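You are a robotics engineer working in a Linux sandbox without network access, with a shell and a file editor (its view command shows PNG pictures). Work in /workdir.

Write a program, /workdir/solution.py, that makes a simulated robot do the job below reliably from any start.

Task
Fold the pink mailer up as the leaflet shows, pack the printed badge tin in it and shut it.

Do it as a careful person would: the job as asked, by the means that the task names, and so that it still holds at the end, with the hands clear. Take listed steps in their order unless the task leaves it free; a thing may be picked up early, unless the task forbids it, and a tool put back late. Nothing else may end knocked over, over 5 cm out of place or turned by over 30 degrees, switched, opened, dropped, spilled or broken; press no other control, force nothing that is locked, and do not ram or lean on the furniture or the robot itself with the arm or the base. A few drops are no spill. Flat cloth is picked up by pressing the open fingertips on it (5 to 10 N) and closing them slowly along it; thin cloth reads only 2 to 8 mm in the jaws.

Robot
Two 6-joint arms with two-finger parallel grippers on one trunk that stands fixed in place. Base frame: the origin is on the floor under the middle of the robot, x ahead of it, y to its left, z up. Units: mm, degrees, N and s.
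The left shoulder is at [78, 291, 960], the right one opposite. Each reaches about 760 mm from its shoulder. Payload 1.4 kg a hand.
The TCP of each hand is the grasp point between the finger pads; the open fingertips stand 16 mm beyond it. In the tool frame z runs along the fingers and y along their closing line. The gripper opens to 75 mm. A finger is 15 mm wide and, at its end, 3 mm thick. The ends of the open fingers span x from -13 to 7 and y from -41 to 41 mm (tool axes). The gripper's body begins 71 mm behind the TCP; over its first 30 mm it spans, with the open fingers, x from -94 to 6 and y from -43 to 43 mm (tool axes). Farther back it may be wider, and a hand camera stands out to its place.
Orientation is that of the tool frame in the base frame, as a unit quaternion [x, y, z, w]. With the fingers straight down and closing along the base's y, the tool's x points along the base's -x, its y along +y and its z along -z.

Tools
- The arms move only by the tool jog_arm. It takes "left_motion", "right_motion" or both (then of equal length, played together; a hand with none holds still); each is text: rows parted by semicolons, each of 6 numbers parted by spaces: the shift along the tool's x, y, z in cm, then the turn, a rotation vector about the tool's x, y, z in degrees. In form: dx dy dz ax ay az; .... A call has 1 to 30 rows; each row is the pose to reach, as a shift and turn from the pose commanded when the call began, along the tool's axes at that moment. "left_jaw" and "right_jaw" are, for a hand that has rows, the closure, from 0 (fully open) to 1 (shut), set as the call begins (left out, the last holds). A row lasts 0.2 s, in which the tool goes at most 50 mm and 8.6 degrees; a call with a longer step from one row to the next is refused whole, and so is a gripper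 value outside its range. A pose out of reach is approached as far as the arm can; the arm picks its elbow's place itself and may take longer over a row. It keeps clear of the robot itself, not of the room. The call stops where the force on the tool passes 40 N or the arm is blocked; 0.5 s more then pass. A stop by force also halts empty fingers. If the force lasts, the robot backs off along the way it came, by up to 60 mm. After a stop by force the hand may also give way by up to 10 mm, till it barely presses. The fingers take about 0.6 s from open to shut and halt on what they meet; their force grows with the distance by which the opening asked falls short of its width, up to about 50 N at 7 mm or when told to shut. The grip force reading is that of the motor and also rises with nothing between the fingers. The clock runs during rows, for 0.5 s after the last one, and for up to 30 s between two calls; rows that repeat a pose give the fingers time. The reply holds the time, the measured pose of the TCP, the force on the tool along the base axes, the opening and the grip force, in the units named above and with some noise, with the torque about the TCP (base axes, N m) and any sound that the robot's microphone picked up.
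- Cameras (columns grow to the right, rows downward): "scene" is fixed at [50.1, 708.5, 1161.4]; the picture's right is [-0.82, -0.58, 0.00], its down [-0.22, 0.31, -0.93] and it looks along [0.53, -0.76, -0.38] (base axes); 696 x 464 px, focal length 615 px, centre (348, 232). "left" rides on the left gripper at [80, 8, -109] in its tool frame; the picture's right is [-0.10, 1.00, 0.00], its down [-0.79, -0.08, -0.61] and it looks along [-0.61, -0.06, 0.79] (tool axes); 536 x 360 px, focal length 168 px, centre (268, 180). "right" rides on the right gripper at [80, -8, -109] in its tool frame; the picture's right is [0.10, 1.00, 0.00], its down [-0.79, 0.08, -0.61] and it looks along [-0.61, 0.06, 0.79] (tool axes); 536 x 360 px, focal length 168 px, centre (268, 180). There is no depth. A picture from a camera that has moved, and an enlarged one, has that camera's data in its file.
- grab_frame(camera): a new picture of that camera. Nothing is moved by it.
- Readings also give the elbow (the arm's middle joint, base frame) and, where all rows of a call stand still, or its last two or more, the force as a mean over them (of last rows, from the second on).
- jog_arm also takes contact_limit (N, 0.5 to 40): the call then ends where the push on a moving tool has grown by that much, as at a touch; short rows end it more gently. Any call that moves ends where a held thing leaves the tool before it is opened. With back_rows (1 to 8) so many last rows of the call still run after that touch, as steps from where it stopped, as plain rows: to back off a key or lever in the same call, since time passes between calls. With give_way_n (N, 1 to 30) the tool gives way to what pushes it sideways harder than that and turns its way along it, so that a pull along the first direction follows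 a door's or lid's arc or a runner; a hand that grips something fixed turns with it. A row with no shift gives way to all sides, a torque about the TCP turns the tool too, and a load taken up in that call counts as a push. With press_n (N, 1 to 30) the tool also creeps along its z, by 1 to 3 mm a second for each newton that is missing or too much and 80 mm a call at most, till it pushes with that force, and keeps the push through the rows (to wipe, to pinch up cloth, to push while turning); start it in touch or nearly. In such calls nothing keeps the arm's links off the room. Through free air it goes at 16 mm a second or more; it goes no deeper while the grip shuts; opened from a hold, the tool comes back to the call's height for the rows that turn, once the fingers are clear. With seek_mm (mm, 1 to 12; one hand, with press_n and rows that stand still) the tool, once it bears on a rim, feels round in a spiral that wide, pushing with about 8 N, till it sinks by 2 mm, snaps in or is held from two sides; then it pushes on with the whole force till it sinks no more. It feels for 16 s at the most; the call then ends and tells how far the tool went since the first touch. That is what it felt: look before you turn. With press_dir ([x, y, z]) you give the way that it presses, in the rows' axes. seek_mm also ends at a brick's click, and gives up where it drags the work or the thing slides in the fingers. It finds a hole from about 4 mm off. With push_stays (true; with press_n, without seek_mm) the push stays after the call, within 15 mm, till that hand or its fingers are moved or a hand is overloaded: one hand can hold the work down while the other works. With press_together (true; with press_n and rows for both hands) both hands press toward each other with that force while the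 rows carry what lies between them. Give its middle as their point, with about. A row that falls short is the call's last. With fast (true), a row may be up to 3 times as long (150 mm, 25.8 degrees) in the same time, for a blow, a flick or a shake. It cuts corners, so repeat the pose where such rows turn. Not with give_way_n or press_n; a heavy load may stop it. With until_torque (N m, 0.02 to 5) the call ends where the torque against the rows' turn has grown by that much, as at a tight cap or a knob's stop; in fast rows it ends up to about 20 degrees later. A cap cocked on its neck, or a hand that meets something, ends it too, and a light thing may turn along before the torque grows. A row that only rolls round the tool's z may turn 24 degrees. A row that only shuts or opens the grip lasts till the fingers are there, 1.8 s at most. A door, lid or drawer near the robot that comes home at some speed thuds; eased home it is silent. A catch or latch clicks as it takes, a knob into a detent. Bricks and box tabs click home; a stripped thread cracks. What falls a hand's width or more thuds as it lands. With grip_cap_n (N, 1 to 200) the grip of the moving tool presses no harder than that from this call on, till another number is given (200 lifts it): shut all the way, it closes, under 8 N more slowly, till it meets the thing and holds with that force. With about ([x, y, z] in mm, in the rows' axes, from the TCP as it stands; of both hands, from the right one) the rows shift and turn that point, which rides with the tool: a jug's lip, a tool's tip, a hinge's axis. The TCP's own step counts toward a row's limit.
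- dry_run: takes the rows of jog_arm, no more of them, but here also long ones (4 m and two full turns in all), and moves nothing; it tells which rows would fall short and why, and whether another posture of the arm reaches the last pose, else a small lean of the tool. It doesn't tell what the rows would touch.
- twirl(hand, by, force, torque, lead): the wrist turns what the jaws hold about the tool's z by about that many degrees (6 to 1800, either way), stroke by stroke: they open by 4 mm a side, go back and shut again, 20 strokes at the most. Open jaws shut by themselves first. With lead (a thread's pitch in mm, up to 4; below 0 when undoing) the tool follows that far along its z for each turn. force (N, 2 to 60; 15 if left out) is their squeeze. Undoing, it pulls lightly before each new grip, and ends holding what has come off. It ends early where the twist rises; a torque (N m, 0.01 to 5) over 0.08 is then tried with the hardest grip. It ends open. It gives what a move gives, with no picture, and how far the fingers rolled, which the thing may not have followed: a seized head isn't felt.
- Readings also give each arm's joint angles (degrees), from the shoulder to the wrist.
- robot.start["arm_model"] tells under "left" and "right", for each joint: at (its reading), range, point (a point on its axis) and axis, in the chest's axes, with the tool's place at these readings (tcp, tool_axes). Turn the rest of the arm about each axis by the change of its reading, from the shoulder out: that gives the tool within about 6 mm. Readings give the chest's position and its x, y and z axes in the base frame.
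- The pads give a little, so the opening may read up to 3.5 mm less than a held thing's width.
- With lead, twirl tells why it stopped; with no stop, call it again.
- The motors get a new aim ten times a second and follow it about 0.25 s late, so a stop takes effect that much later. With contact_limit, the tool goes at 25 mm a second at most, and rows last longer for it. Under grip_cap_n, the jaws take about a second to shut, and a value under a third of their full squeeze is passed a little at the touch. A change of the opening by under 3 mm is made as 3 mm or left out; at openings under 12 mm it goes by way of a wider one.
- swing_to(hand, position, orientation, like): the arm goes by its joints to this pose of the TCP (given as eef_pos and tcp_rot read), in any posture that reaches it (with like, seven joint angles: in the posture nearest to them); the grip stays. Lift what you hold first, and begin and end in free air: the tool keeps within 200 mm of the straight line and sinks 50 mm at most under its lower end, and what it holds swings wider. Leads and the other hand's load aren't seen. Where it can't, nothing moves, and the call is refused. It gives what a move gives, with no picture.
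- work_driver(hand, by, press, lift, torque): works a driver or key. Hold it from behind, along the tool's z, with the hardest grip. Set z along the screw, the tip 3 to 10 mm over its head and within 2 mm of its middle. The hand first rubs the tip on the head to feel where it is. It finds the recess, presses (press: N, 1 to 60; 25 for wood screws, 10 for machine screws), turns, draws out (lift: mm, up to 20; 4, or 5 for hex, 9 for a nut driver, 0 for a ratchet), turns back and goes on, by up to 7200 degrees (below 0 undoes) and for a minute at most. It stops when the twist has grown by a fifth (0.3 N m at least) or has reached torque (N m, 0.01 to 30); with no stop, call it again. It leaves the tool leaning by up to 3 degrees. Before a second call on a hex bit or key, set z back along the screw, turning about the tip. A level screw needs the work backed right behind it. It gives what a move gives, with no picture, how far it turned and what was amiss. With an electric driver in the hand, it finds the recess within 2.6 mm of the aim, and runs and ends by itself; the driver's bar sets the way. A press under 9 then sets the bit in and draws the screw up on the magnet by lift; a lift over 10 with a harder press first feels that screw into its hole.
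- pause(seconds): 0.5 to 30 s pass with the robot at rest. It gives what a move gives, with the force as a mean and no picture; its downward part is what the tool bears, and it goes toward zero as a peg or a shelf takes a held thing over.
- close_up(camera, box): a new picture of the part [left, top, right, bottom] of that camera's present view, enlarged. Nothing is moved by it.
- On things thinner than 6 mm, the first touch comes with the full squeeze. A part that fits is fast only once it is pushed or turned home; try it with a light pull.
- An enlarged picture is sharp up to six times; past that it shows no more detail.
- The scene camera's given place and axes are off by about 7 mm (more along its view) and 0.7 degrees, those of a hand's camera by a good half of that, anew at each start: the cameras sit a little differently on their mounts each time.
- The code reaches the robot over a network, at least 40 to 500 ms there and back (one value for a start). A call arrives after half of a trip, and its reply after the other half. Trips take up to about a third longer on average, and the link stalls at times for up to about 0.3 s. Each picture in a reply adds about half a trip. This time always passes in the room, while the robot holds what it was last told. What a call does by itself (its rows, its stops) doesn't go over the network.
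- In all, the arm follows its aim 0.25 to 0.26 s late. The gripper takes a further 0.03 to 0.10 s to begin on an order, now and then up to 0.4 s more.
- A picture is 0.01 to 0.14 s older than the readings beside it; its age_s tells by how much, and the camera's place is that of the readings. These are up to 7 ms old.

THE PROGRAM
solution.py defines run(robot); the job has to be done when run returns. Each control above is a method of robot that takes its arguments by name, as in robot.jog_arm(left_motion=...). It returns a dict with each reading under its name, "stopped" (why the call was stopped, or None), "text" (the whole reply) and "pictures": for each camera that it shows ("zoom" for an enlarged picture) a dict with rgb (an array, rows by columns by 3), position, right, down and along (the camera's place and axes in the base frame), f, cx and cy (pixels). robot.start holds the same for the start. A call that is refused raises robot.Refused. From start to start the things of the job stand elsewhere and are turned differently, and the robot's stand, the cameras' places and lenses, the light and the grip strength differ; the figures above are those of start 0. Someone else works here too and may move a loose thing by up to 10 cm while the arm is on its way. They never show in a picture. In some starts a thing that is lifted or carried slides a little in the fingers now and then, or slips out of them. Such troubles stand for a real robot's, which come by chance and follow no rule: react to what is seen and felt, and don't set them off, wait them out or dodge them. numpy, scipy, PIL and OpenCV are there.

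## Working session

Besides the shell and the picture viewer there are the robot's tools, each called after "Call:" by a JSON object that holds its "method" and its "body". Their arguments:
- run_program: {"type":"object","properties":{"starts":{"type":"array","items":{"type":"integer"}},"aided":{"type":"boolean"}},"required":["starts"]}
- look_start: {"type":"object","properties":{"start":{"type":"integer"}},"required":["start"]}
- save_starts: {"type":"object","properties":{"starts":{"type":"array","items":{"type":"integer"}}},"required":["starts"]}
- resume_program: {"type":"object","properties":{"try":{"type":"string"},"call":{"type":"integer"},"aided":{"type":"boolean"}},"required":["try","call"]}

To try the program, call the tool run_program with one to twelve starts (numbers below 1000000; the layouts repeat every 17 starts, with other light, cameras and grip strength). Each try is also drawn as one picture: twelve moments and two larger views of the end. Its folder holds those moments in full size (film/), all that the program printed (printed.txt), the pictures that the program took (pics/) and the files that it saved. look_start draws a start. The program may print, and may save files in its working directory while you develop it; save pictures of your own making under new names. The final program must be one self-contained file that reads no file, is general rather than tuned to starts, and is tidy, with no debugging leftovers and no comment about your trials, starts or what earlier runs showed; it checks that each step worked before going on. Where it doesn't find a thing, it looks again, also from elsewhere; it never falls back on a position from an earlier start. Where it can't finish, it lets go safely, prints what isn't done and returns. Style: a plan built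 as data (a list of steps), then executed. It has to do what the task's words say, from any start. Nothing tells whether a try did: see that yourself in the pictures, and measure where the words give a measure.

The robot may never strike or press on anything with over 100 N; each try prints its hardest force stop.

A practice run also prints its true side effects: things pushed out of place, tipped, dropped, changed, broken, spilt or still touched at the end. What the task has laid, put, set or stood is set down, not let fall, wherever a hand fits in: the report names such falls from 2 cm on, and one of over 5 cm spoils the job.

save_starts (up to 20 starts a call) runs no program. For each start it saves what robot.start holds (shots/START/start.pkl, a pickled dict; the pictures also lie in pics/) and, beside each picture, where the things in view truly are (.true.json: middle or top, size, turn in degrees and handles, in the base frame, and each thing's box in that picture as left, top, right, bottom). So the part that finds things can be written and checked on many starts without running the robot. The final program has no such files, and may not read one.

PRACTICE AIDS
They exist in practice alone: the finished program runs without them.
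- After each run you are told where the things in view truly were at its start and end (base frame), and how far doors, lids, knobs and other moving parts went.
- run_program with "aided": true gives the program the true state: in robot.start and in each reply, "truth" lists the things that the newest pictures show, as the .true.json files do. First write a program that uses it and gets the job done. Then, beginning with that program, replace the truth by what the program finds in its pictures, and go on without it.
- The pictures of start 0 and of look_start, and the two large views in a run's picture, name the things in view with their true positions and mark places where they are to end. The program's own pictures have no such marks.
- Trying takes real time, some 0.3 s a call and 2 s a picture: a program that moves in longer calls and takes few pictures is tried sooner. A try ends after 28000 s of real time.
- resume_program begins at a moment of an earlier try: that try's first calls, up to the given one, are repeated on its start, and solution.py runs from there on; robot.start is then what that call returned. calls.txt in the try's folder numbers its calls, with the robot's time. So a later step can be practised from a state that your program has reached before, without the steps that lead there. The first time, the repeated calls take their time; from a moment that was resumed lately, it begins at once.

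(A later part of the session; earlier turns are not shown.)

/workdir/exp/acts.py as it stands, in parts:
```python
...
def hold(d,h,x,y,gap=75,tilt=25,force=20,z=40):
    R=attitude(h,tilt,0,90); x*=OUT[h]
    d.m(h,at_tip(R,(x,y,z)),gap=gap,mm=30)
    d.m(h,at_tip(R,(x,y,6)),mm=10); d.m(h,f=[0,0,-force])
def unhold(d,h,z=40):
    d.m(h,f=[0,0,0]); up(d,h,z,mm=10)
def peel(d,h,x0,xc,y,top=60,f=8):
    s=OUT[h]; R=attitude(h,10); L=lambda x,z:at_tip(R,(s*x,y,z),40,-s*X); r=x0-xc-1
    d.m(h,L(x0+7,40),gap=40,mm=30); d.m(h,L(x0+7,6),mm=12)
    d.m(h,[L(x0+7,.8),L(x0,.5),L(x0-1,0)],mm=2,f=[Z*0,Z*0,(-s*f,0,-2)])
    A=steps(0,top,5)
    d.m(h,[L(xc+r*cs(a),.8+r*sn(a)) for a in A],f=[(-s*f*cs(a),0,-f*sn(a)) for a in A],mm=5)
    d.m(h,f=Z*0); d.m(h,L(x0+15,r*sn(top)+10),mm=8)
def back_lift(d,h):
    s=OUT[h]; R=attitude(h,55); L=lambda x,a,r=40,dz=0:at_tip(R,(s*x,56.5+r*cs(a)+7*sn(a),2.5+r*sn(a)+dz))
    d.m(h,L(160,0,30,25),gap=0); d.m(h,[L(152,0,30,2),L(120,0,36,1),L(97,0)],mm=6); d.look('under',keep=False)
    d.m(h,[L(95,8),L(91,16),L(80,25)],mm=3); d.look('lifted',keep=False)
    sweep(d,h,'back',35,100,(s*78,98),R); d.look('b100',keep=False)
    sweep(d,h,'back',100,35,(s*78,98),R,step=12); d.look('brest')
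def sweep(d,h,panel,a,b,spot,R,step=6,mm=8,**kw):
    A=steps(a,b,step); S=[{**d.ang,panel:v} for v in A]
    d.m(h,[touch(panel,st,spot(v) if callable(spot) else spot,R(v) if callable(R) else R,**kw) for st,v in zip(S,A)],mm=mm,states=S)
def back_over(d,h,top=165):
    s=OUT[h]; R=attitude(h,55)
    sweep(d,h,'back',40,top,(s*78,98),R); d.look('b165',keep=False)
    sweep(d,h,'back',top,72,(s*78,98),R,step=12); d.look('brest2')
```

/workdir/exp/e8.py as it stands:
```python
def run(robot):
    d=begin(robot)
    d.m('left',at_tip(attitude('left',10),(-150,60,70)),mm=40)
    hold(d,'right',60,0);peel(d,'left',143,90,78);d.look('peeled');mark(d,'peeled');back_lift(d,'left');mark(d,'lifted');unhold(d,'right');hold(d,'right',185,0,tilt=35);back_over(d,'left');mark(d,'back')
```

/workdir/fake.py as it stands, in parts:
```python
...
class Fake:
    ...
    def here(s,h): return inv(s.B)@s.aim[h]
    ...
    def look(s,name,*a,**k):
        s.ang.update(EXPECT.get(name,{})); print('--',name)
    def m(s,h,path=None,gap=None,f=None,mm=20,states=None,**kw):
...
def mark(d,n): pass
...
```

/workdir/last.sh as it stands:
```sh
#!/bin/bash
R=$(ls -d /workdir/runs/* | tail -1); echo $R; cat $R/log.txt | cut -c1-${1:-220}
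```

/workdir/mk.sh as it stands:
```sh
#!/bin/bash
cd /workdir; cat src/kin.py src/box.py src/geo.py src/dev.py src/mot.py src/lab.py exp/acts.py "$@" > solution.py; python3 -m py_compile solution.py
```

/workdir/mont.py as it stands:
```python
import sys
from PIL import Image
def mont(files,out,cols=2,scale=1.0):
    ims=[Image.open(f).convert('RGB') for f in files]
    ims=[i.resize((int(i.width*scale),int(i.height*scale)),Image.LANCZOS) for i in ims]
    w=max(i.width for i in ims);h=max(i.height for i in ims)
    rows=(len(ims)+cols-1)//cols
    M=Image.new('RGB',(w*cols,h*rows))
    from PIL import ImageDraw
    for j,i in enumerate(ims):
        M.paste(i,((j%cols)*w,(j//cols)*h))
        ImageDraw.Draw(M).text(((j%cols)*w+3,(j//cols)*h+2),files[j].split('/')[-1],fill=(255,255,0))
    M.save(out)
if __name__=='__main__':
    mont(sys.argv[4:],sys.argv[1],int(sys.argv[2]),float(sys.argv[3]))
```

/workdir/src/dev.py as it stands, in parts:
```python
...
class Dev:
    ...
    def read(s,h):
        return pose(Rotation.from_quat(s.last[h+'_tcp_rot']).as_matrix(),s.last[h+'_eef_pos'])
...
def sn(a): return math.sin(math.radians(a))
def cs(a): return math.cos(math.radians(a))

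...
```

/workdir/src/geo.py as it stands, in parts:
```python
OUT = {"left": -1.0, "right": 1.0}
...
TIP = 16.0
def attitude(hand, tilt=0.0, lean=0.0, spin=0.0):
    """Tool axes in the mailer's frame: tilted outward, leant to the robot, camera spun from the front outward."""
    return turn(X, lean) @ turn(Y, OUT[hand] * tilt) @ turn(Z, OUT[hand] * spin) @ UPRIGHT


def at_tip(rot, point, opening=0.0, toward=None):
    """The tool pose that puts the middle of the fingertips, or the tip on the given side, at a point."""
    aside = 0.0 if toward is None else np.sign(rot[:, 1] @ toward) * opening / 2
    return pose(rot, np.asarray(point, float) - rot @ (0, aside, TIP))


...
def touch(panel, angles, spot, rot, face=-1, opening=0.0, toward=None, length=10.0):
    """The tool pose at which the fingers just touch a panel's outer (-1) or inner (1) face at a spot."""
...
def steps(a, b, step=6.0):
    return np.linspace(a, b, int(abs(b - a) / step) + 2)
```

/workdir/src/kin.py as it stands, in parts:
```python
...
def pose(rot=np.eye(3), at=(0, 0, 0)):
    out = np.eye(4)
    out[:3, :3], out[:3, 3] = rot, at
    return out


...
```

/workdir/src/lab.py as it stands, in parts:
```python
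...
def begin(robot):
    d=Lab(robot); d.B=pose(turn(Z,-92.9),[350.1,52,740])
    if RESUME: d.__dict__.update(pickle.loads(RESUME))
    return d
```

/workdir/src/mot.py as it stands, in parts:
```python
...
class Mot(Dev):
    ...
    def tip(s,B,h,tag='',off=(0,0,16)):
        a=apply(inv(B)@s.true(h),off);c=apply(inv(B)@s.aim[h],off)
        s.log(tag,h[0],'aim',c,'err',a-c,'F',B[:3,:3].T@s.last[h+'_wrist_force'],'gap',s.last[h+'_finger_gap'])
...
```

```bash
cd /workdir && ./last.sh
```

```text
/workdir/runs/016_start10
[12] peeled BOX [350.1  52. ] -92.9 z 741.0 tilt 0 
[13] MARK peeled
[17] under BOX [350.3  52. ] -93.0 z 741.0 tilt 0 
[20] lifted BOX [350.3  52. ] -93.0 z 741.0 tilt 0 
[23] b100 BOX [350.3  52. ] -93.0 z 741.0 tilt 0 
[26] brest BOX [350.3  52. ] -93.0 z 741.0 tilt 0 
[27] MARK lifted
[35] b165 BOX [350.3  52. ] -93.0 z 742.0 tilt 0 
[38] brest2 BOX [350.3  52. ] -93.0 z 742.0 tilt 0 
[39] MARK back
```

```bash
cd /workdir && sed -i 's/,40,-s\*X); r=x0/,40,s*X); r=x0/' exp/acts.py && ./mk.sh exp/e8.py
```

```text
(no output)
```

Call:
{"method": "run_program", "body": {"starts": [10], "aided": true}}

```text
start 10: the program ran to its end; ended at 78 s after 39 calls; force stops 0; side effects: shop mailer right inner is still touched; shop mailer left back ear is still touched; picture: runs/017_start10/film.png
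truly, at the start (base frame, mm): pink mailer middle [350.0, 52.0, 741.0], turned -93.0 degrees; printed badge tin middle [387.0, -255.0, 752.0], turned 137.0 degrees; pink mailer inside top [354.0, 52.0, 743.0], turned -93.0 degrees; pink mailer front wall middle [267.0, 56.0, 741.0], turned to 0.0 degrees (shut 90.0, open 0.0); pink mailer right inner wall middle [341.0, -127.0, 741.0], turned to 0.0 degrees (shut 90.0, open 0.0); pink mailer left outer wall middle [356.0, 172.0, 741.0], turned to -0.0 degrees (shut 90.0, open 0.0); pink mailer left front ear middle [274.0, 171.0, 741.0], turned to -0.0 degrees (shut 90.0, open 0.0); pink mailer right wall top middle [343.0, -98.0, 741.0], turned to 0.0 degrees (shut 90.0, open 0.0); pink mailer back wall middle [433.0, 48.0, 741.0], turned to -0.0 degrees (shut 90.0, open 0.0); pink mailer left wall top middle [357.0, 202.0, 741.0], turned to 0.0 degrees (shut 90.0, open 0.0); pink mailer right outer wall middle [344.0, -68.0, 741.0], turned to -0.0 degrees (shut 90.0, open 0.0); pink mailer left back ear middle [437.0, 163.0, 741.0], turned to 0.0 degrees (shut 90.0, open 0.0); pink mailer right front ear middle [263.0, -58.0, 741.0], turned to -0.0 degrees (shut 90.0, open 0.0); pink mailer left inner wall middle [359.0, 231.0, 741.0], turned to 0.0 degrees (shut 90.0, open 0.0); pink mailer right back ear middle [426.0, -66.0, 741.0], turned to 0.0 degrees (shut 90.0, open 0.0); pink mailer lid middle [514.0, 44.0, 741.0], turned to -0.0 degrees (shut 90.0, open 0.0)
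truly, at the end (base frame, mm): pink mailer middle [358.0, 39.0, 742.0], turned -98.0 degrees; printed badge tin middle [387.0, -255.0, 752.0], turned 137.0 degrees; pink mailer inside top [362.0, 38.0, 743.0], turned -98.0 degrees; pink mailer right inner wall middle [333.0, -139.0, 741.0], turned to 0.4 degrees (shut 90.0, open 0.0); pink mailer right wall top middle [337.0, -110.0, 742.0], turned to 0.0 degrees (shut 90.0, open 0.0); pink mailer left back ear middle [453.0, 124.0, 765.0], turned to 70.4 degrees (shut 90.0, open 0.0); pink mailer right outer wall middle [341.0, -80.0, 742.0], turned to -0.4 degrees (shut 90.0, open 0.0); pink mailer left outer wall middle [375.0, 157.0, 742.0], turned to 0.0 degrees (shut 90.0, open 0.0); pink mailer left wall top middle [380.0, 187.0, 742.0], turned to -0.0 degrees (shut 90.0, open 0.0); pink mailer left inner wall middle [384.0, 216.0, 742.0], turned to -0.0 degrees (shut 90.0, open 0.0); pink mailer right back ear middle [423.0, -86.0, 742.0], turned to 1.3 degrees (shut 90.0, open 0.0); pink mailer right front ear middle [261.0, -63.0, 742.0], turned to 1.3 degrees (shut 90.0, open 0.0); pink mailer back wall middle [441.0, 27.0, 742.0], turned to -0.4 degrees (shut 90.0, open 0.0); pink mailer left lid wing middle [537.0, 115.0, 742.0], turned to 0.0 degrees (shut 90.0, open 0.0); pink mailer left front ear middle [294.0, 164.0, 742.0], turned to 0.0 degrees (shut 90.0, open 0.0); pink mailer lid middle [521.0, 15.0, 741.0], turned to 0.4 degrees (shut 90.0, open 0.0)
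truly, parts that move: pink mailer front wall turns from 90 (shut) to 0 (open) degrees: 0 at the start, 0 to 0 on the way, 0 at the end; pink mailer right inner wall turns from 90 (shut) to 0 (open) degrees: 0 at the start, 0 to 0.4 on the way, 0.4 at the end; pink mailer left outer wall turns from 90 (shut) to 0 (open) degrees: -0 at the start, -0 to 0.1 on the way, 0 at the end; pink mailer left front ear turns from 90 (shut) to 0 (open) degrees: -0 at the start, -0 to -0 on the way, 0 at the end; pink mailer right wall top turns from 90 (shut) to 0 (open) degrees: 0 at the start, -0.1 to 0 on the way, 0 at the end; pink mailer back wall turns from 90 (shut) to 0 (open) degrees: -0 at the start, -0.4 to 1.4 on the way, -0.4 at the end; pink mailer left wall top turns from 90 (shut) to 0 (open) degrees: 0 at the start, 0 to 0 on the way, -0 at the end; pink mailer right outer wall turns from 90 (shut) to 0 (open) degrees: -0 at the start, -0.4 to 0.9 on the way, -0.4 at the end
```

```bash
cd /workdir && ./last.sh
```

```text
/workdir/runs/017_start10
[12] peeled BOX [350.3  52. ] -93.0 z 741.0 tilt 0 lbe=20
[13] MARK peeled
[17] under BOX [350.3  52. ] -93.0 z 741.0 tilt 0 lbe=46
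[20] lifted BOX [350.3  52. ] -93.0 z 741.0 tilt 0 back=1 lbe=54
[23] b100 BOX [350.6  51.1] -93.3 z 741.0 tilt 0 lbe=104 rfe=1 rbe=1 ro=1
[26] brest BOX [350.6  51.2] -93.3 z 741.0 tilt 0 lbe=126 rfe=1 rbe=1 ro=1
[27] MARK lifted
[35] b165 BOX [349.9  39.3] -95.7 z 742.0 tilt 0 lbe=74 rfe=1 rbe=1
[38] brest2 BOX [358.4  38.6] -98.1 z 742.0 tilt 0 lbe=70 rfe=1 rbe=1
[39] MARK back
```

```bash
cd /workdir && python3 - <<'EOF'
s=open('exp/acts.py').read()
a=s.index('def back_lift');b=s.index('def sweep')
s=s[:a]+'''def back_lift(d,h,top=75,f=8):
    s=OUT[h]; L=lambda y,z,l=-8:at_tip(attitude(h,0,l,90),(s*104,y,z),30,Y); y0=106.6; r=y0-56.5-1
    d.m(h,L(y0+5,40),gap=30,mm=30); d.m(h,L(y0+5,8),mm=12)
    d.m(h,[L(y0+5,.8),L(y0,.5),L(y0-1,0)],mm=2,f=[Z*0,Z*0,(0,-f,-2)]); d.look('notch',keep=False)
    A=steps(0,top,4)
    d.m(h,[L(56.5+r*cs(a),.8+r*sn(a),-8+max(0,a-25)*.75) for a in A],f=[(0,-f*cs(a)-2*sn(a),-f*sn(a)+2*cs(a)) for a in A],mm=4,states=[{'back':a} for a in A]); d.look('up',keep=False)
    d.m(h,f=Z*0)
    A=steps(top,30,8)
    d.m(h,[L(56.5+(r+4)*cs(a),.8+(r+4)*sn(a),-8+max(0,a-25)*.75) for a in A],mm=6,states=[{'back':a} for a in A]); d.ang['back']=35
    d.m(h,pose(at=(-60,0,10))@d.here(h),mm=10); d.look('brest')
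'''+s[b:]
s=s.replace("    sweep(d,h,'back',40,top,","    T=touch('back',{'back':25},(s*78,98),R); d.m(h,pose(at=(s*90,0,15))@T,gap=0); d.m(h,[pose(at=(s*70,0,-4))@T,T],mm=10); d.look('under',keep=False)\n    sweep(d,h,'back',25,top,")
open('exp/acts.py','w').write(s)
EOF
python3 fake.py "
EXPECT.update(brest={'back':35},brest2={'back':90},peeled={'left back ear':24})
d=Fake(place(350,52,-93))
hold(d,'right',60,0);back_lift(d,'left');unhold(d,'right');hold(d,'right',185,0,tilt=35);back_over(d,'left')"
cat > exp/e8.py <<'EOF'
def run(robot):
    d=begin(robot)
    d.m('left',at_tip(attitude('left',0,0,60),(-150,60,70)),mm=40)
    hold(d,'right',60,0);back_lift(d,'left');mark(d,'lifted');unhold(d,'right');hold(d,'right',185,0,tilt=35);back_over(d,'left');mark(d,'back')
EOF
./mk.sh exp/e8.py
```

```text
hold 5 r 42  | 
hold 6 r 5  | 
hold 6 r 1  | 
back_lift 18 l 31  | 
back_lift 18 l 5  | 
back_lift 19 l 3  | 
-- notch
back_lift 21 l 20 arms=18fing/fing | left wing:fing=4@14-19
-- up
back_lift 22 l 1 arms=19fing/fing | 
back_lift 24 l 7 arms=18fing/fing | left wing:fing=3@0-6
back_lift 25 l 8  | left wing:fing=2@0-1
-- brest
unhold 8 r 1  | 
up 2 r 5  | 
hold 5 r 16  | 
hold 6 r 5  | 
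hold 6 r 1  | 
back_over 31 l 17  | 
back_over 31 l 13  | left back ear:fing=-5@7-12 left wing:fing=-8@11-12 back:fing=2@12-12 left wing:rail=3@12-12
-- under
sweep 28 l 25  | back:fing=-4@0-24 lid:fing=2@0-15 left back ear:fing=-5@0-21 left wing:fing=-9@0-14 left wing:rail=0@3-11
-- b165
sweep 28 l 9  | back:fing=-1@0-8 left back ear:fing=-1@2-8 lid:fing=3@5-8 left wing:fing=-5@5-8 left wing:rail=0@7-8
-- brest2
```

Call:
{"method": "run_program", "body": {"starts": [10], "aided": true}}

```text
start 10: the program ran to its end; ended at 74 s after 34 calls; force stops 0; side effects: shop mailer right inner is still touched; picture: runs/018_start10/film.png
truly, at the start (base frame, mm): pink mailer middle [350.0, 52.0, 741.0], turned -93.0 degrees; printed badge tin middle [387.0, -255.0, 752.0], turned 137.0 degrees; pink mailer inside top [354.0, 52.0, 743.0], turned -93.0 degrees; pink mailer front wall middle [267.0, 56.0, 741.0], turned to 0.0 degrees (shut 90.0, open 0.0); pink mailer right inner wall middle [341.0, -127.0, 741.0], turned to 0.0 degrees (shut 90.0, open 0.0); pink mailer left outer wall middle [356.0, 172.0, 741.0], turned to -0.0 degrees (shut 90.0, open 0.0); pink mailer left front ear middle [274.0, 171.0, 741.0], turned to -0.0 degrees (shut 90.0, open 0.0); pink mailer right wall top middle [343.0, -98.0, 741.0], turned to 0.0 degrees (shut 90.0, open 0.0); pink mailer back wall middle [433.0, 48.0, 741.0], turned to -0.0 degrees (shut 90.0, open 0.0); pink mailer left wall top middle [357.0, 202.0, 741.0], turned to 0.0 degrees (shut 90.0, open 0.0); pink mailer right outer wall middle [344.0, -68.0, 741.0], turned to -0.0 degrees (shut 90.0, open 0.0); pink mailer left back ear middle [437.0, 163.0, 741.0], turned to 0.0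 degrees (shut 90.0, open 0.0); pink mailer right front ear middle [263.0, -58.0, 741.0], turned to -0.0 degrees (shut 90.0, open 0.0); pink mailer left inner wall middle [359.0, 231.0, 741.0], turned to 0.0 degrees (shut 90.0, open 0.0); pink mailer right back ear middle [426.0, -66.0, 741.0], turned to 0.0 degrees (shut 90.0, open 0.0); pink mailer lid middle [514.0, 44.0, 741.0], turned to -0.0 degrees (shut 90.0, open 0.0)
truly, at the end (base frame, mm): pink mailer middle [339.0, 51.0, 742.0], turned -87.0 degrees; printed badge tin middle [387.0, -255.0, 752.0], turned 137.0 degrees; pink mailer inside top [343.0, 51.0, 743.0], turned -87.0 degrees; pink mailer right inner wall middle [348.0, -128.0, 741.0], turned to 0.0 degrees (shut 90.0, open 0.0); pink mailer right wall top middle [346.0, -98.0, 741.0], turned to -0.0 degrees (shut 90.0, open 0.0); pink mailer left back ear middle [415.0, 170.0, 742.0], turned to -0.0 degrees (shut 90.0, open 0.0); pink mailer right outer wall middle [345.0, -69.0, 742.0], turned to -0.0 degrees (shut 90.0, open 0.0); pink mailer left outer wall middle [333.0, 171.0, 742.0], turned to -0.0 degrees (shut 90.0, open 0.0); pink mailer left lid wing middle [500.0, 160.0, 742.0], turned to 0.0 degrees (shut 90.0, open 0.0); pink mailer back wall middle [422.0, 55.0, 742.0], turned to -0.0 degrees (shut 90.0, open 0.0); pink mailer left wall top middle [332.0, 201.0, 742.0], turned to 0.0 degrees (shut 90.0, open 0.0); pink mailer right front ear middle [263.0, -67.0, 742.0], turned to 0.0 degrees (shut 90.0, open 0.0); pink mailer right back ear middle [426.0, -59.0, 742.0], turned to 0.0 degrees (shut 90.0, open 0.0); pink mailer left inner wall middle [330.0, 230.0, 742.0], turned to -0.0 degrees (shut 90.0, open 0.0); pink mailer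 lid middle [503.0, 59.0, 742.0], turned to 0.1 degrees (shut 90.0, open 0.0); pink mailer left front ear middle [252.0, 162.0, 742.0], turned to 0.0 degrees (shut 90.0, open 0.0)
truly, parts that move: pink mailer front wall turns from 90 (shut) to 0 (open) degrees: 0 at the start, 0 to 0 on the way, 0 at the end; pink mailer right inner wall turns from 90 (shut) to 0 (open) degrees: 0 at the start, 0 to 0 on the way, 0 at the end; pink mailer left outer wall turns from 90 (shut) to 0 (open) degrees: -0 at the start, -0 to -0 on the way, -0 at the end; pink mailer left front ear turns from 90 (shut) to 0 (open) degrees: -0 at the start, -0 to -0 on the way, 0 at the end; pink mailer right wall top turns from 90 (shut) to 0 (open) degrees: 0 at the start, 0 to 0 on the way, -0 at the end; pink mailer back wall turns from 90 (shut) to 0 (open) degrees: -0 at the start, -0 to -0 on the way, -0 at the end; pink mailer left wall top turns from 90 (shut) to 0 (open) degrees: 0 at the start, 0 to 0 on the way, 0 at the end; pink mailer right outer wall turns from 90 (shut) to 0 (open) degrees: -0 at the start, -0 to -0 on the way, -0 at the end
```

```bash
cd /workdir && ./last.sh
```

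```text
/workdir/runs/018_start10
[9] notch BOX [346.5  52. ] -91.0 z 741.0 tilt 0 
[12] up BOX [339.  51.] -87.1 z 741.0 tilt 0 
[17] brest BOX [339.   51.1] -87.1 z 741.0 tilt 0 
[18] MARK lifted
[27] under BOX [339.2  51.1] -87.2 z 742.0 tilt 0 
[30] b165 BOX [339.3  51. ] -87.2 z 742.0 tilt 0 
[33] brest2 BOX [339.2  51.1] -87.2 z 742.0 tilt 0 
[34] MARK back
```

```bash
cd /workdir && cat > crop.py <<'EOF'
import sys,glob
from PIL import Image
from mont import mont
R=sorted(glob.glob('/workdir/runs/*'))[-1]; fs=[]
box=eval(sys.argv[1]); sc=float(sys.argv[2])
for n in sys.argv[4:]:
    f=n if '/' in n else f'{R}/{n}.png'
    im=Image.open(f); im=im.crop(box) if box else im; g='/workdir/tmp/'+f.split('/')[-1]; im.save(g); fs.append(g)
mont(fs,'/workdir/tmp/m0.png',int(sys.argv[3]),sc)
EOF
python3 crop.py "(168,110,368,250)" 3 2 notch_l up_l
```

```text
(no output)
```

View /workdir/tmp/m0.png

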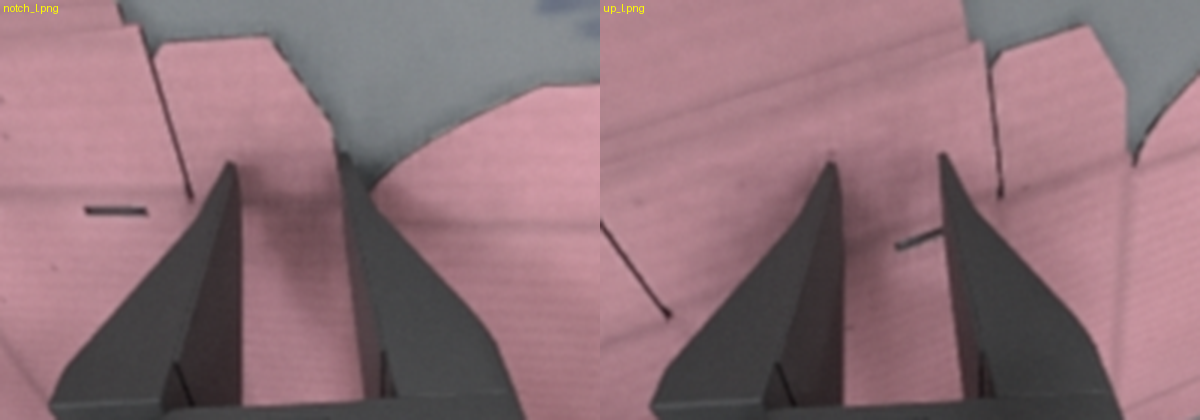

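```bash
cd /workdir && cat > exp/e9.py <<'EOF'
def run(robot):
    d=begin(robot); h='left'; f=7
    d.m('left',at_tip(attitude('left',0,0,60),(-150,90,70)),mm=40)
    hold(d,'right',20,-10,tilt=35,force=28)
    s=OUT[h]; L=lambda y,z,l=-10:at_tip(attitude(h,0,l,90),(s*104,y,z),40,Y); y0=106.6; r=y0-56.5-1
    o=(0,20*np.sign(L(0,0)[1,1]),16)
    d.m(h,L(y0+5,40),gap=40,mm=30); d.m(h,L(y0+5,8),mm=12);d.tip(d.B,h,'',o)
    d.m(h,[L(y0+5,.8),L(y0,.5)],mm=2);d.tip(d.B,h,'',o)
    d.m(h,[L(y0-1,0)],mm=2,f=[(0,-f,-2)]);d.tip(d.B,h,'',o); d.look('notch',['left'],keep=False)
    for a in (2,5,9,14,20,28):
        d.m(h,[L(56.5+r*cs(a),.8+r*sn(a))],f=[(0,-f*cs(a),-f*sn(a))],mm=4);d.tip(d.B,h,'',o); d.look(f'up{a}',['left'],keep=False)
EOF
./mk.sh exp/e9.py
```

```text
(no output)
```

Call:
{"method": "run_program", "body": {"starts": [10], "aided": true}}

```text
start 10: the program ran to its end; ended at 33 s after 21 calls; force stops 0; side effects: shop mailer is still touched; picture: runs/019_start10/film.png
truly, at the start (base frame, mm): pink mailer middle [350.0, 52.0, 741.0], turned -93.0 degrees; printed badge tin middle [387.0, -255.0, 752.0], turned 137.0 degrees; pink mailer inside top [354.0, 52.0, 743.0], turned -93.0 degrees; pink mailer front wall middle [267.0, 56.0, 741.0], turned to 0.0 degrees (shut 90.0, open 0.0); pink mailer right inner wall middle [341.0, -127.0, 741.0], turned to 0.0 degrees (shut 90.0, open 0.0); pink mailer left outer wall middle [356.0, 172.0, 741.0], turned to -0.0 degrees (shut 90.0, open 0.0); pink mailer left front ear middle [274.0, 171.0, 741.0], turned to -0.0 degrees (shut 90.0, open 0.0); pink mailer right wall top middle [343.0, -98.0, 741.0], turned to 0.0 degrees (shut 90.0, open 0.0); pink mailer back wall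 middle [433.0, 48.0, 741.0], turned to -0.0 degrees (shut 90.0, open 0.0); pink mailer left wall top middle [357.0, 202.0, 741.0], turned to 0.0 degrees (shut 90.0, open 0.0); pink mailer right outer wall middle [344.0, -68.0, 741.0], turned to -0.0 degrees (shut 90.0, open 0.0); pink mailer left back ear middle [437.0, 163.0, 741.0], turned to 0.0 degrees (shut 90.0, open 0.0); pink mailer right front ear middle [263.0, -58.0, 741.0], turned to -0.0 degrees (shut 90.0, open 0.0); pink mailer left inner wall middle [359.0, 231.0, 741.0], turned to 0.0 degrees (shut 90.0, open 0.0); pink mailer right back ear middle [426.0, -66.0, 741.0], turned to 0.0 degrees (shut 90.0, open 0.0); pink mailer lid middle [514.0, 44.0, 741.0], turned to -0.0 degrees (shut 90.0, open 0.0)
truly, at the end (base frame, mm): pink mailer middle [348.0, 52.0, 741.0], turned -92.0 degrees; pink mailer inside top [352.0, 52.0, 743.0], turned -92.0 degrees; pink mailer left outer wall middle [352.0, 172.0, 742.0], turned to 0.1 degrees (shut 90.0, open 0.0); pink mailer left back ear middle [433.0, 164.0, 742.0], turned to 0.0 degrees (shut 90.0, open 0.0); pink mailer left wall top middle [353.0, 202.0, 742.0], turned to -0.0 degrees (shut 90.0, open 0.0); pink mailer front wall middle [266.0, 55.0, 742.0], turned to 0.0 degrees (shut 90.0, open 0.0); pink mailer left inner wall middle [354.0, 231.0, 742.0], turned to -0.0 degrees (shut 90.0, open 0.0); pink mailer right outer wall middle [345.0, -68.0, 742.0], turned to 0.1 degrees (shut 90.0, open 0.0); pink mailer back wall middle [431.0, 50.0, 741.0], turned to -0.0 degrees (shut 90.0, open 0.0); pink mailer right front ear middle [263.0, -60.0, 742.0], turned to 0.0 degrees (shut 90.0, open 0.0); pink mailer left front ear middle [270.0,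 169.0, 742.0], turned to 0.0 degrees (shut 90.0, open 0.0); pink mailer right back ear middle [426.0, -65.0, 742.0], turned to 0.0 degrees (shut 90.0, open 0.0); pink mailer left lid wing middle [517.0, 148.0, 742.0], turned to 0.0 degrees (shut 90.0, open 0.0); pink mailer lid middle [513.0, 47.0, 742.0], turned to 0.0 degrees (shut 90.0, open 0.0); pink mailer right lid wing middle [511.0, -54.0, 742.0], turned to 0.0 degrees (shut 90.0, open 0.0); pink mailer tuck flap middle [590.0, 45.0, 742.0], turned to -0.0 degrees (shut 90.0, open 0.0)
truly, parts that move: pink mailer front wall turns from 90 (shut) to 0 (open) degrees: 0 at the start, 0 to 0 on the way, 0 at the end; pink mailer right inner wall turns from 90 (shut) to 0 (open) degrees: 0 at the start, 0 to 0 on the way, -0 at the end; pink mailer left outer wall turns from 90 (shut) to 0 (open) degrees: -0 at the start, -0 to 0.1 on the way, 0.1 at the end; pink mailer left front ear turns from 90 (shut) to 0 (open) degrees: -0 at the start, -0 to -0 on the way, 0 at the end; pink mailer right wall top turns from 90 (shut) to 0 (open) degrees: 0 at the start, 0 to 0 on the way, -0 at the end; pink mailer back wall turns from 90 (shut) to 0 (open) degrees: -0 at the start, -0 to -0 on the way, -0 at the end; pink mailer left wall top turns from 90 (shut) to 0 (open) degrees: 0 at the start, 0 to 0 on the way, -0 at the end; pink mailer right outer wall turns from 90 (shut) to 0 (open) degrees: -0 at the start, -0 to 0.1 on the way, 0.1 at the end
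```

```bash
cd /workdir && ./last.sh
```

```text
/workdir/runs/019_start10
[6]  l aim [-104.   111.6    8. ] err [ 0.1 -1.1 -1.4] F [0.1 1.3 1.4] gap 40.0
[7]  l aim [-104.   106.6    0.5] err [ 0.5  2.  -0.8] F [ 0.7  5.8 -1.8] gap 40.0
[8]  l aim [-104.   105.6    0. ] err [ 0.5 -0.6 -0.7] F [ 0.9 13.4 -0.3] gap 40.7
[9] notch BOX [350.3  52.4] -92.7 z 741.0 tilt 0 
[10]  l aim [-104.   105.6    2.5] err [-1.3 -4.1 -1.9] F [-0.5  7.5 -1.1] gap 40.7
[11] up2 BOX [348.3  52.4] -91.8 z 741.0 tilt 0 
[12]  l aim [-104.   105.4    5.1] err [ -6.8 -37.2   2.3] F [-1.7  4.5 -3. ] gap 40.0
[13] up5 BOX [348.3  52.4] -91.8 z 741.0 tilt 0 
[14]  l aim [-104.   105.     8.5] err [ -8.2 -48.4  -0.6] F [ 0.6  3.3 -0.8] gap 40.0
[15] up9 BOX [348.3  52.4] -91.8 z 741.0 tilt 0 
[16]  l aim [-104.   104.1   12.7] err [ -9.  -57.9  -6. ] F [-0.1  0.1 -0.8] gap 40.0
[17] up14 BOX [348.3  52.4] -91.8 z 741.0 tilt 0 
[18]  l aim [-104.   102.6   17.6] err [ -9.1 -57.4  -8.9] F [ 1.3  4.7 -1.5] gap 40.0
[19] up20 BOX [348.3  52.4] -91.8 z 741.0 tilt 0 
[20]  l aim [-104.    99.9   23.9] err [ -9.4 -54.5 -14.5] F [ 0.4  5.3 -4. ] gap 40.0
[21] up28 BOX [348.3  52.4] -91.8 z 741.0 tilt 0 
```

```bash
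cd /workdir && cat > exp/e9.py <<'EOF'
def run(robot):
    d=begin(robot); h='left'
    d.m('left',at_tip(attitude('left',0,0,60),(-150,90,70)),mm=40)
    hold(d,'right',20,-10,tilt=35,force=28)
    s=OUT[h]; y0=106.6; r=y0-56.5-1
    for i,(lean,tilt,spin,f,g) in enumerate([(-10,0,93,5,40),(-10,0,87,5,40),(-4,0,90,5,70),(-17,0,90,5,40),(-10,10,80,5,40),(-10,10,100,5,40),(-10,-10,80,5,40),(-10,-10,100,5,40),(-10,0,90,2.5,40),(-10,30,90,5,40)]):
        L=lambda y,z:at_tip(attitude(h,tilt,lean,spin),(s*107,y,z+6*abs(sn(tilt))),g,Y)
        o=(0,g/2*np.sign(L(0,0)[1,1]),16)
        d.m(h,L(y0+6,25),gap=g,mm=30)
        d.m(h,[L(y0+6,6),L(y0+6,3),L(y0+6,.8),L(y0+3,.5),L(y0,.5),L(y0-1,0)],mm=7,f=[Z*0]*5+[(0,-f,-2)]);d.tip(d.B,h,str((lean,tilt,spin,f)),o)
        A=steps(0,20,5)
        d.m(h,[L(56.5+r*cs(a),.8+r*sn(a)) for a in A],f=[(0,-f*cs(a),-f*sn(a)) for a in A],mm=5);d.tip(d.B,h,'',o); d.look(f'up{i}',['left'],keep=False)
        d.m(h,f=Z*0); d.m(h,L(y0+10,40))
        if d.ang['back']>1 or d.ang['left back ear']>1:
            d.m(h,[L(85,40),pose(at=(-15,0,0))@L(85,3)],mm=12,f=[Z*0,-4*Z]); d.m(h,L(90,40),f=Z*0)
        d.look('x',['left'])
EOF
./mk.sh exp/e9.py
```

```text
(no output)
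```

Call:
{"method": "run_program", "body": {"starts": [10], "aided": true}}

```text
start 10: the program ran to its end; ended at 141 s after 80 calls; force stops 0; side effects: shop mailer is still touched; picture: runs/020_start10/film.png
truly, at the start (base frame, mm): pink mailer middle [350.0, 52.0, 741.0], turned -93.0 degrees; printed badge tin middle [387.0, -255.0, 752.0], turned 137.0 degrees; pink mailer inside top [354.0, 52.0, 743.0], turned -93.0 degrees; pink mailer front wall middle [267.0, 56.0, 741.0], turned to 0.0 degrees (shut 90.0, open 0.0); pink mailer right inner wall middle [341.0, -127.0, 741.0], turned to 0.0 degrees (shut 90.0, open 0.0); pink mailer left outer wall middle [356.0, 172.0, 741.0], turned to -0.0 degrees (shut 90.0, open 0.0); pink mailer left front ear middle [274.0, 171.0, 741.0], turned to -0.0 degrees (shut 90.0, open 0.0); pink mailer right wall top middle [343.0, -98.0, 741.0], turned to 0.0 degrees (shut 90.0, open 0.0); pink mailer back wall middle [433.0, 48.0, 741.0], turned to -0.0 degrees (shut 90.0, open 0.0); pink mailer left wall top middle [357.0, 202.0, 741.0], turned to 0.0 degrees (shut 90.0, open 0.0); pink mailer right outer wall middle [344.0, -68.0, 741.0], turned to -0.0 degrees (shut 90.0, open 0.0); pink mailer left back ear middle [437.0, 163.0, 741.0], turned to 0.0 degrees (shut 90.0, open 0.0); pink mailer right front ear middle [263.0, -58.0, 741.0], turned to -0.0 degrees (shut 90.0, open 0.0); pink mailer left inner wall middle [359.0, 231.0, 741.0], turned to 0.0 degrees (shut 90.0, open 0.0); pink mailer right back ear middle [426.0, -66.0, 741.0], turned to 0.0 degrees (shut 90.0, open 0.0); pink mailer lid middle [514.0, 44.0, 741.0], turned to -0.0 degrees (shut 90.0, open 0.0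)
truly, at the end (base frame, mm): pink mailer middle [350.0, 52.0, 741.0], turned -92.0 degrees; printed badge tin middle [387.0, -255.0, 752.0], turned 137.0 degrees; pink mailer inside top [354.0, 52.0, 743.0], turned -92.0 degrees; pink mailer left back ear middle [436.0, 164.0, 741.0], turned to 0.0 degrees (shut 90.0, open 0.0); pink mailer front wall middle [267.0, 55.0, 742.0], turned to 0.0 degrees (shut 90.0, open 0.0); pink mailer right outer wall middle [345.0, -68.0, 742.0], turned to 0.0 degrees (shut 90.0, open 0.0); pink mailer left outer wall middle [355.0, 172.0, 742.0], turned to 0.0 degrees (shut 90.0, open 0.0); pink mailer left wall top middle [356.0, 202.0, 742.0], turned to -0.0 degrees (shut 90.0, open 0.0); pink mailer back wall middle [433.0, 49.0, 741.0], turned to -0.0 degrees (shut 90.0, open 0.0); pink mailer right front ear middle [264.0, -59.0, 742.0], turned to 0.0 degrees (shut 90.0, open 0.0); pink mailer left lid wing middle [519.0, 147.0, 742.0], turned to 0.0 degrees (shut 90.0, open 0.0); pink mailer left inner wall middle [357.0, 231.0, 742.0], turned to -0.0 degrees (shut 90.0, open 0.0); pink mailer right back ear middle [427.0, -66.0, 742.0], turned to 0.0 degrees (shut 90.0, open 0.0); pink mailer right inner wall middle [343.0, -127.0, 742.0], turned to -0.0 degrees (shut 90.0, open 0.0); pink mailer lid middle [514.0, 46.0, 742.0], turned to 0.0 degrees (shut 90.0, open 0.0); pink mailer left front ear middle [273.0, 170.0, 742.0], turned to 0.0 degrees (shut 90.0, open 0.0)
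truly, parts that move: pink mailer front wall turns from 90 (shut) to 0 (open) degrees: 0 at the start, 0 to 0 on the way, 0 at the end; pink mailer right inner wall turns from 90 (shut) to 0 (open) degrees: 0 at the start, 0 to 0 on the way, -0 at the end; pink mailer left outer wall turns from 90 (shut) to 0 (open) degrees: -0 at the start, -0 to -0 on the way, 0 at the end; pink mailer left front ear turns from 90 (shut) to 0 (open) degrees: -0 at the start, -0 to -0 on the way, 0 at the end; pink mailer right wall top turns from 90 (shut) to 0 (open) degrees: 0 at the start, 0 to 0 on the way, -0 at the end; pink mailer back wall turns from 90 (shut) to 0 (open) degrees: -0 at the start, -0 to 5.7 on the way, -0 at the end; pink mailer left wall top turns from 90 (shut) to 0 (open) degrees: 0 at the start, 0 to 0 on the way, -0 at the end; pink mailer right outer wall turns from 90 (shut) to 0 (open) degrees: -0 at the start, -0 to -0 on the way, 0 at the end
```

```bash
cd /workdir && ./last.sh
```

```text
/workdir/runs/020_start10
[6] (-10, 0, 93, 5) l aim [-107.   105.6   -0. ] err [ 0.7  0.  -1. ] F [0.3 6.8 0.6] gap 40.5
[7]  l aim [-107.   102.6   17.6] err [ -4.  -32.8  -6.7] F [ 0.9  4.4 -0.4] gap 40.0
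[8] up0 BOX [349.7  52.4] -92.5 z 741.0 tilt 0 lbe=1
[11] x BOX [349.7  52.4] -92.6 z 741.0 tilt 0 lbe=1
[13] (-10, 0, 87, 5) l aim [-107.   105.6   -0. ] err [-0.5 -0.6 -1.1] F [-3.1  0.7  0.4] gap 40.5
[14]  l aim [-107.   102.6   17.6] err [ -5.7 -33.3  -7. ] F [ 0.2  3.8 -1.8] gap 40.0
[15] up1 BOX [349.7  52.4] -92.5 z 741.0 tilt 0 lbe=1
[18] x BOX [349.7  52.5] -92.5 z 741.0 tilt 0 lbe=1
[20] (-4, 0, 90, 5) l aim [-107.   105.6    0. ] err [-2.9 -0.3 -1.1] F [ 1.1  9.5 -0.2] gap 70.6
[21]  l aim [-107.   102.6   17.6] err [ -8.  -29.  -10.1] F [ 0.8  2.6 -0.1] gap 69.9
[22] up2 BOX [349.3  52.4] -92.5 z 741.0 tilt 0 
[25] x BOX [349.7  52.5] -92.5 z 741.0 tilt 0 
[27] (-17, 0, 90, 5) l aim [-107.   105.6    0. ] err [ 0.  -0.1 -0.4] F [ 1.1 11.9  0.2] gap 40.5
[28]  l aim [-107.   102.6   17.6] err [ -2.8 -26.8  -5.3] F [-1.1  4.  -3.3] gap 39.8
[29] up3 BOX [349.4  52.4] -92.4 z 741.0 tilt 0 
[32] x BOX [349.5  52.4] -92.4 z 741.0 tilt 0 
[34] (-10, 10, 80, 5) l aim [-107.   105.6    1. ] err [-1.5  0.2 -0.8] F [ 0.7 10.6 -0.4] gap 40.5
[35]  l aim [-107.   102.6   18.6] err [-1.3  2.2 -8.2] F [ 0.6  9.3 -2.4] gap 40.5
[36] up4 BOX [349.2  52.4] -92.4 z 741.0 tilt 0 back=5 lbe=13
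[41] x BOX [349.2  52.6] -92.4 z 741.0 tilt 0 
[43] (-10, 10, 100, 5) l aim [-107.   105.6    1. ] err [-1.2  0.   0.1] F [ 0.2  9.8 -0.2] gap 40.5
[44]  l aim [-107.   102.6   18.6] err [ -7.9 -42.5  -9. ] F [ 1.   4.2 -1.5] gap 40.0
[45] up5 BOX [349.1  52.6] -92.4 z 741.0 tilt 0 
[48] x BOX [349.2  52.6] -92.4 z 741.0 tilt 0 
[50] (-10, -10, 80, 5) l aim [-107.   105.6    1. ] err [ 0.1 -0.2 -0.2] F [0.8 8.2 1. ] gap 40.5
[51]  l aim [-107.   102.6   18.6] err [ -5.  -34.7 -10.3] F [ 0.9  4.3 -3.3] gap 39.8
[52] up6 BOX [349.1  52.6] -92.4 z 741.0 tilt 0 
[55] x BOX [349.2  52.6] -92.4 z 741.0 tilt 0 
[57] (-10, -10, 100, 5) l aim [-107.   105.6    1. ] err [ 0.   1.1 -1.1] F [-2.   2.   1.5] gap 40.5
[58]  l aim [-107.   102.6   18.6] err [  0.4   3.5 -11.6] F [ 0.5  8.4 -4.3] gap 40.7
[59] up7 BOX [349.1  52.6] -92.4 z 741.0 tilt 0 back=6 lbe=7
[64] x BOX [349.6  52.4] -92.2 z 741.0 tilt 0 
[66] (-10, 0, 90, 2.5) l aim [-107.   105.6    0. ] err [ 0.1  1.9 -0.9] F [-1.2  3.5  1.1] gap 40.2
[67]  l aim [-107.   102.6   17.6] err [ -3.5 -20.4  -6.5] F [-1.   2.3 -1.7] gap 40.0
[68] up8 BOX [350.1  52. ] -92.3 z 741.0 tilt 0 lbe=1
[71] x BOX [350.2  51.9] -92.4 z 741.0 tilt 0 lbe=1
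[73] (-10, 30, 90, 5) l aim [-107.   105.6    3. ] err [-1.2 -0.5 -0.9] F [0.2 6.1 1.9] gap 40.5
[74]  l aim [-107.   102.6   20.6] err [-1.2  1.3 -8.5] F [-0.9  8.4 -2.2] gap 40.5
[75] up9 BOX [349.9  52. ] -92.3 z 741.0 tilt 0 back=5 lbe=13
[80] x BOX [349.7  52. ] -92.2 z 741.0 tilt 0 
```

```bash
cd /workdir && python3 - <<'EOF'
s=open('src/geo.py').read()
s=s.replace("def at_tip(rot, point, opening=0.0, toward=None):","def at_tip(rot, point, opening=0.0, toward=None, corner=0.0):").replace("rot @ (0, aside, TIP)","rot @ (corner, aside, TIP)")
open('src/geo.py','w').write(s)
s=open('exp/acts.py').read()
a=s.index('def back_lift');b=s.index('def sweep')
s=s[:a]+'''def back_lift(d,h,top=80,f=7):
    s=OUT[h]; g=35; L=lambda y,z,l=-10:at_tip(attitude(h,25,l,90),(s*99,y,z),g,Y,6); y0=106.8; r=y0-56.5-1
    o=(6,g/2*np.sign(L(0,0)[1,1]),16)
    d.m(h,L(y0+5,30),gap=g,mm=30); d.m(h,L(y0+5,8),mm=12)
    d.m(h,[L(y0+5,.8),L(y0,.5),L(y0-1,0)],mm=2,f=[Z*0,Z*0,(0,-f,-2)]); d.tip(d.B,h,'',o)
    t=lambda a:min(a/4,2+a/40)
    for A in (steps(0,top/2,4),steps(top/2,top,4)):
      d.m(h,[L(56.5+r*cs(a),.8+r*sn(a),-10+max(0,a-20)*.75) for a in A],f=[(0,-f*cs(a)-t(a)*sn(a),-f*sn(a)+t(a)*cs(a)) for a in A],mm=4,states=[{'back':a} for a in A]); d.tip(d.B,h,'',o); d.look('up',keep=False)
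    d.m(h,f=Z*0)
    A=steps(top,30,8)
    d.m(h,[L(56.5+(r+4)*cs(a),.8+(r+4)*sn(a),-10+max(0,a-20)*.75) for a in A],mm=6,states=[{'back':a} for a in A]); d.ang['back']=35
    d.m(h,pose(at=(-60,0,10))@d.here(h),mm=10); d.look('brest')
'''+s[b:]
open('exp/acts.py','w').write(s)
EOF
python3 fake.py "
EXPECT.update(brest={'back':35},brest2={'back':90},peeled={'left back ear':24})
d=Fake(place(350,52,-93))
hold(d,'right',20,-10,tilt=35,force=28);back_lift(d,'left')"
cat > exp/e8.py <<'EOF'
def run(robot):
    d=begin(robot)
    d.m('left',at_tip(attitude('left',20,0,60),(-150,90,70)),mm=40)
    hold(d,'right',20,-10,tilt=35,force=28);back_lift(d,'left');mark(d,'lifted');unhold(d,'right');hold(d,'right',185,0,tilt=35,force=28);back_over(d,'left');mark(d,'back')
EOF
./mk.sh exp/e8.py
```

```text
hold 5 r 47  | 
hold 6 r 5  | 
hold 6 r 1  | 
back_lift 19 l 31  | 
back_lift 19 l 3  | 
back_lift 20 l 3  | 
back_lift 23 l 12  | 
-- up
back_lift 23 l 12  | 
-- up
back_lift 24 l 1  | 
back_lift 26 l 8  | left wing:fing=4@0-4
back_lift 27 l 8  | left wing:fing=4@0-0
-- brest
```

Call:
{"method": "run_program", "body": {"starts": [10], "aided": true}}

```text
start 10: the program ran to its end; ended at 77 s after 35 calls; force stops 0; side effects: shop mailer right inner is still touched; picture: runs/021_start10/film.png
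truly, at the start (base frame, mm): pink mailer middle [350.0, 52.0, 741.0], turned -93.0 degrees; printed badge tin middle [387.0, -255.0, 752.0], turned 137.0 degrees; pink mailer inside top [354.0, 52.0, 743.0], turned -93.0 degrees; pink mailer front wall middle [267.0, 56.0, 741.0], turned to 0.0 degrees (shut 90.0, open 0.0); pink mailer right inner wall middle [341.0, -127.0, 741.0], turned to 0.0 degrees (shut 90.0, open 0.0); pink mailer left outer wall middle [356.0, 172.0, 741.0], turned to -0.0 degrees (shut 90.0, open 0.0); pink mailer left front ear middle [274.0, 171.0, 741.0], turned to -0.0 degrees (shut 90.0, open 0.0); pink mailer right wall top middle [343.0, -98.0, 741.0], turned to 0.0 degrees (shut 90.0, open 0.0); pink mailer back wall middle [433.0, 48.0, 741.0], turned to -0.0 degrees (shut 90.0, open 0.0); pink mailer left wall top middle [357.0, 202.0, 741.0], turned to 0.0 degrees (shut 90.0, open 0.0); pink mailer right outer wall middle [344.0, -68.0, 741.0], turned to -0.0 degrees (shut 90.0, open 0.0); pink mailer left back ear middle [437.0, 163.0, 741.0], turned to 0.0 degrees (shut 90.0, open 0.0); pink mailer right front ear middle [263.0, -58.0, 741.0], turned to -0.0 degrees (shut 90.0, open 0.0); pink mailer left inner wall middle [359.0, 231.0, 741.0], turned to 0.0 degrees (shut 90.0, open 0.0); pink mailer right back ear middle [426.0, -66.0, 741.0], turned to 0.0 degrees (shut 90.0, open 0.0); pink mailer lid middle [514.0, 44.0, 741.0], turned to -0.0 degrees (shut 90.0, open 0.0)
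truly, at the end (base frame, mm): pink mailer middle [349.0, 53.0, 742.0], turned -92.0 degrees; printed badge tin middle [387.0, -255.0, 752.0], turned 137.0 degrees; pink mailer inside top [353.0, 53.0, 743.0], turned -92.0 degrees; pink mailer right inner wall middle [343.0, -126.0, 741.0], turned to 0.0 degrees (shut 90.0, open 0.0); pink mailer right wall top middle [344.0, -97.0, 741.0], turned to -0.0 degrees (shut 90.0, open 0.0); pink mailer left back ear middle [435.0, 164.0, 742.0], turned to -0.0 degrees (shut 90.0, open 0.0); pink mailer right outer wall middle [345.0, -67.0, 742.0], turned to -0.0 degrees (shut 90.0, open 0.0); pink mailer left outer wall middle [354.0, 173.0, 742.0], turned to -0.0 degrees (shut 90.0, open 0.0); pink mailer left lid wing middle [519.0, 148.0, 742.0], turned to 0.0 degrees (shut 90.0, open 0.0); pink mailer back wall middle [432.0, 50.0, 742.0], turned to -0.0 degrees (shut 90.0, open 0.0); pink mailer left wall top middle [355.0, 203.0, 742.0], turned to 0.2 degrees (shut 90.0, open 0.0); pink mailer right front ear middle [263.0, -59.0, 742.0], turned to 0.0 degrees (shut 90.0, open 0.0); pink mailer right back ear middle [427.0, -65.0, 742.0], turned to 0.0 degrees (shut 90.0, open 0.0); pink mailer left inner wall middle [356.0, 232.0, 742.0], turned to -0.0 degrees (shut 90.0, open 0.0); pink mailer lid middle [514.0, 47.0, 742.0], turned to 0.2 degrees (shut 90.0, open 0.0); pink mailer left front ear middle [272.0, 171.0, 742.0], turned to 0.0 degrees (shut 90.0, open 0.0)
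truly, parts that move: pink mailer front wall turns from 90 (shut) to 0 (open) degrees: 0 at the start, 0 to 0 on the way, 0 at the end; pink mailer right inner wall turns from 90 (shut) to 0 (open) degrees: 0 at the start, 0 to 0 on the way, 0 at the end; pink mailer left outer wall turns from 90 (shut) to 0 (open) degrees: -0 at the start, -0 to 0.1 on the way, -0 at the end; pink mailer left front ear turns from 90 (shut) to 0 (open) degrees: -0 at the start, -0 to -0 on the way, 0 at the end; pink mailer right wall top turns from 90 (shut) to 0 (open) degrees: 0 at the start, 0 to 0 on the way, -0 at the end; pink mailer back wall turns from 90 (shut) to 0 (open) degrees: -0 at the start, -0 to -0 on the way, -0 at the end; pink mailer left wall top turns from 90 (shut) to 0 (open) degrees: 0 at the start, 0 to 0.2 on the way, 0.2 at the end; pink mailer right outer wall turns from 90 (shut) to 0 (open) degrees: -0 at the start, -0 to 0.1 on the way, -0 at the end
```

```bash
cd /workdir && ./last.sh
```

```text
/workdir/runs/021_start10
[7]  l aim [-99.  105.8   0. ] err [-0.1 -1.7 -1. ] F [ 0.6 11.3  1.3] gap 35.4
[8]  l aim [-99.   94.3  32.5] err [ -9.6 -72.8 -22.4] F [-0.2  3.7 -1.2] gap 35.0
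[10] up BOX [348.6  52.3] -92.1 z 741.0 tilt 0 lbe=1
[11]  l aim [-99.   65.1  49.4] err [-14.6 -61.7 -35.1] F [-5.4 -7.  28. ] gap 35.0
[13] up BOX [348.6  52.3] -92.1 z 741.0 tilt 0 lbe=1
[18] brest BOX [348.6  52.1] -92.1 z 741.0 tilt 0 lbe=1
[19] MARK lifted
[28] under BOX [349.5  53. ] -92.1 z 742.0 tilt 0 
[31] b165 BOX [349.4  53. ] -92.1 z 742.0 tilt 0 
[34] brest2 BOX [349.5  53. ] -92.1 z 742.0 tilt 0 
[35] MARK back
```

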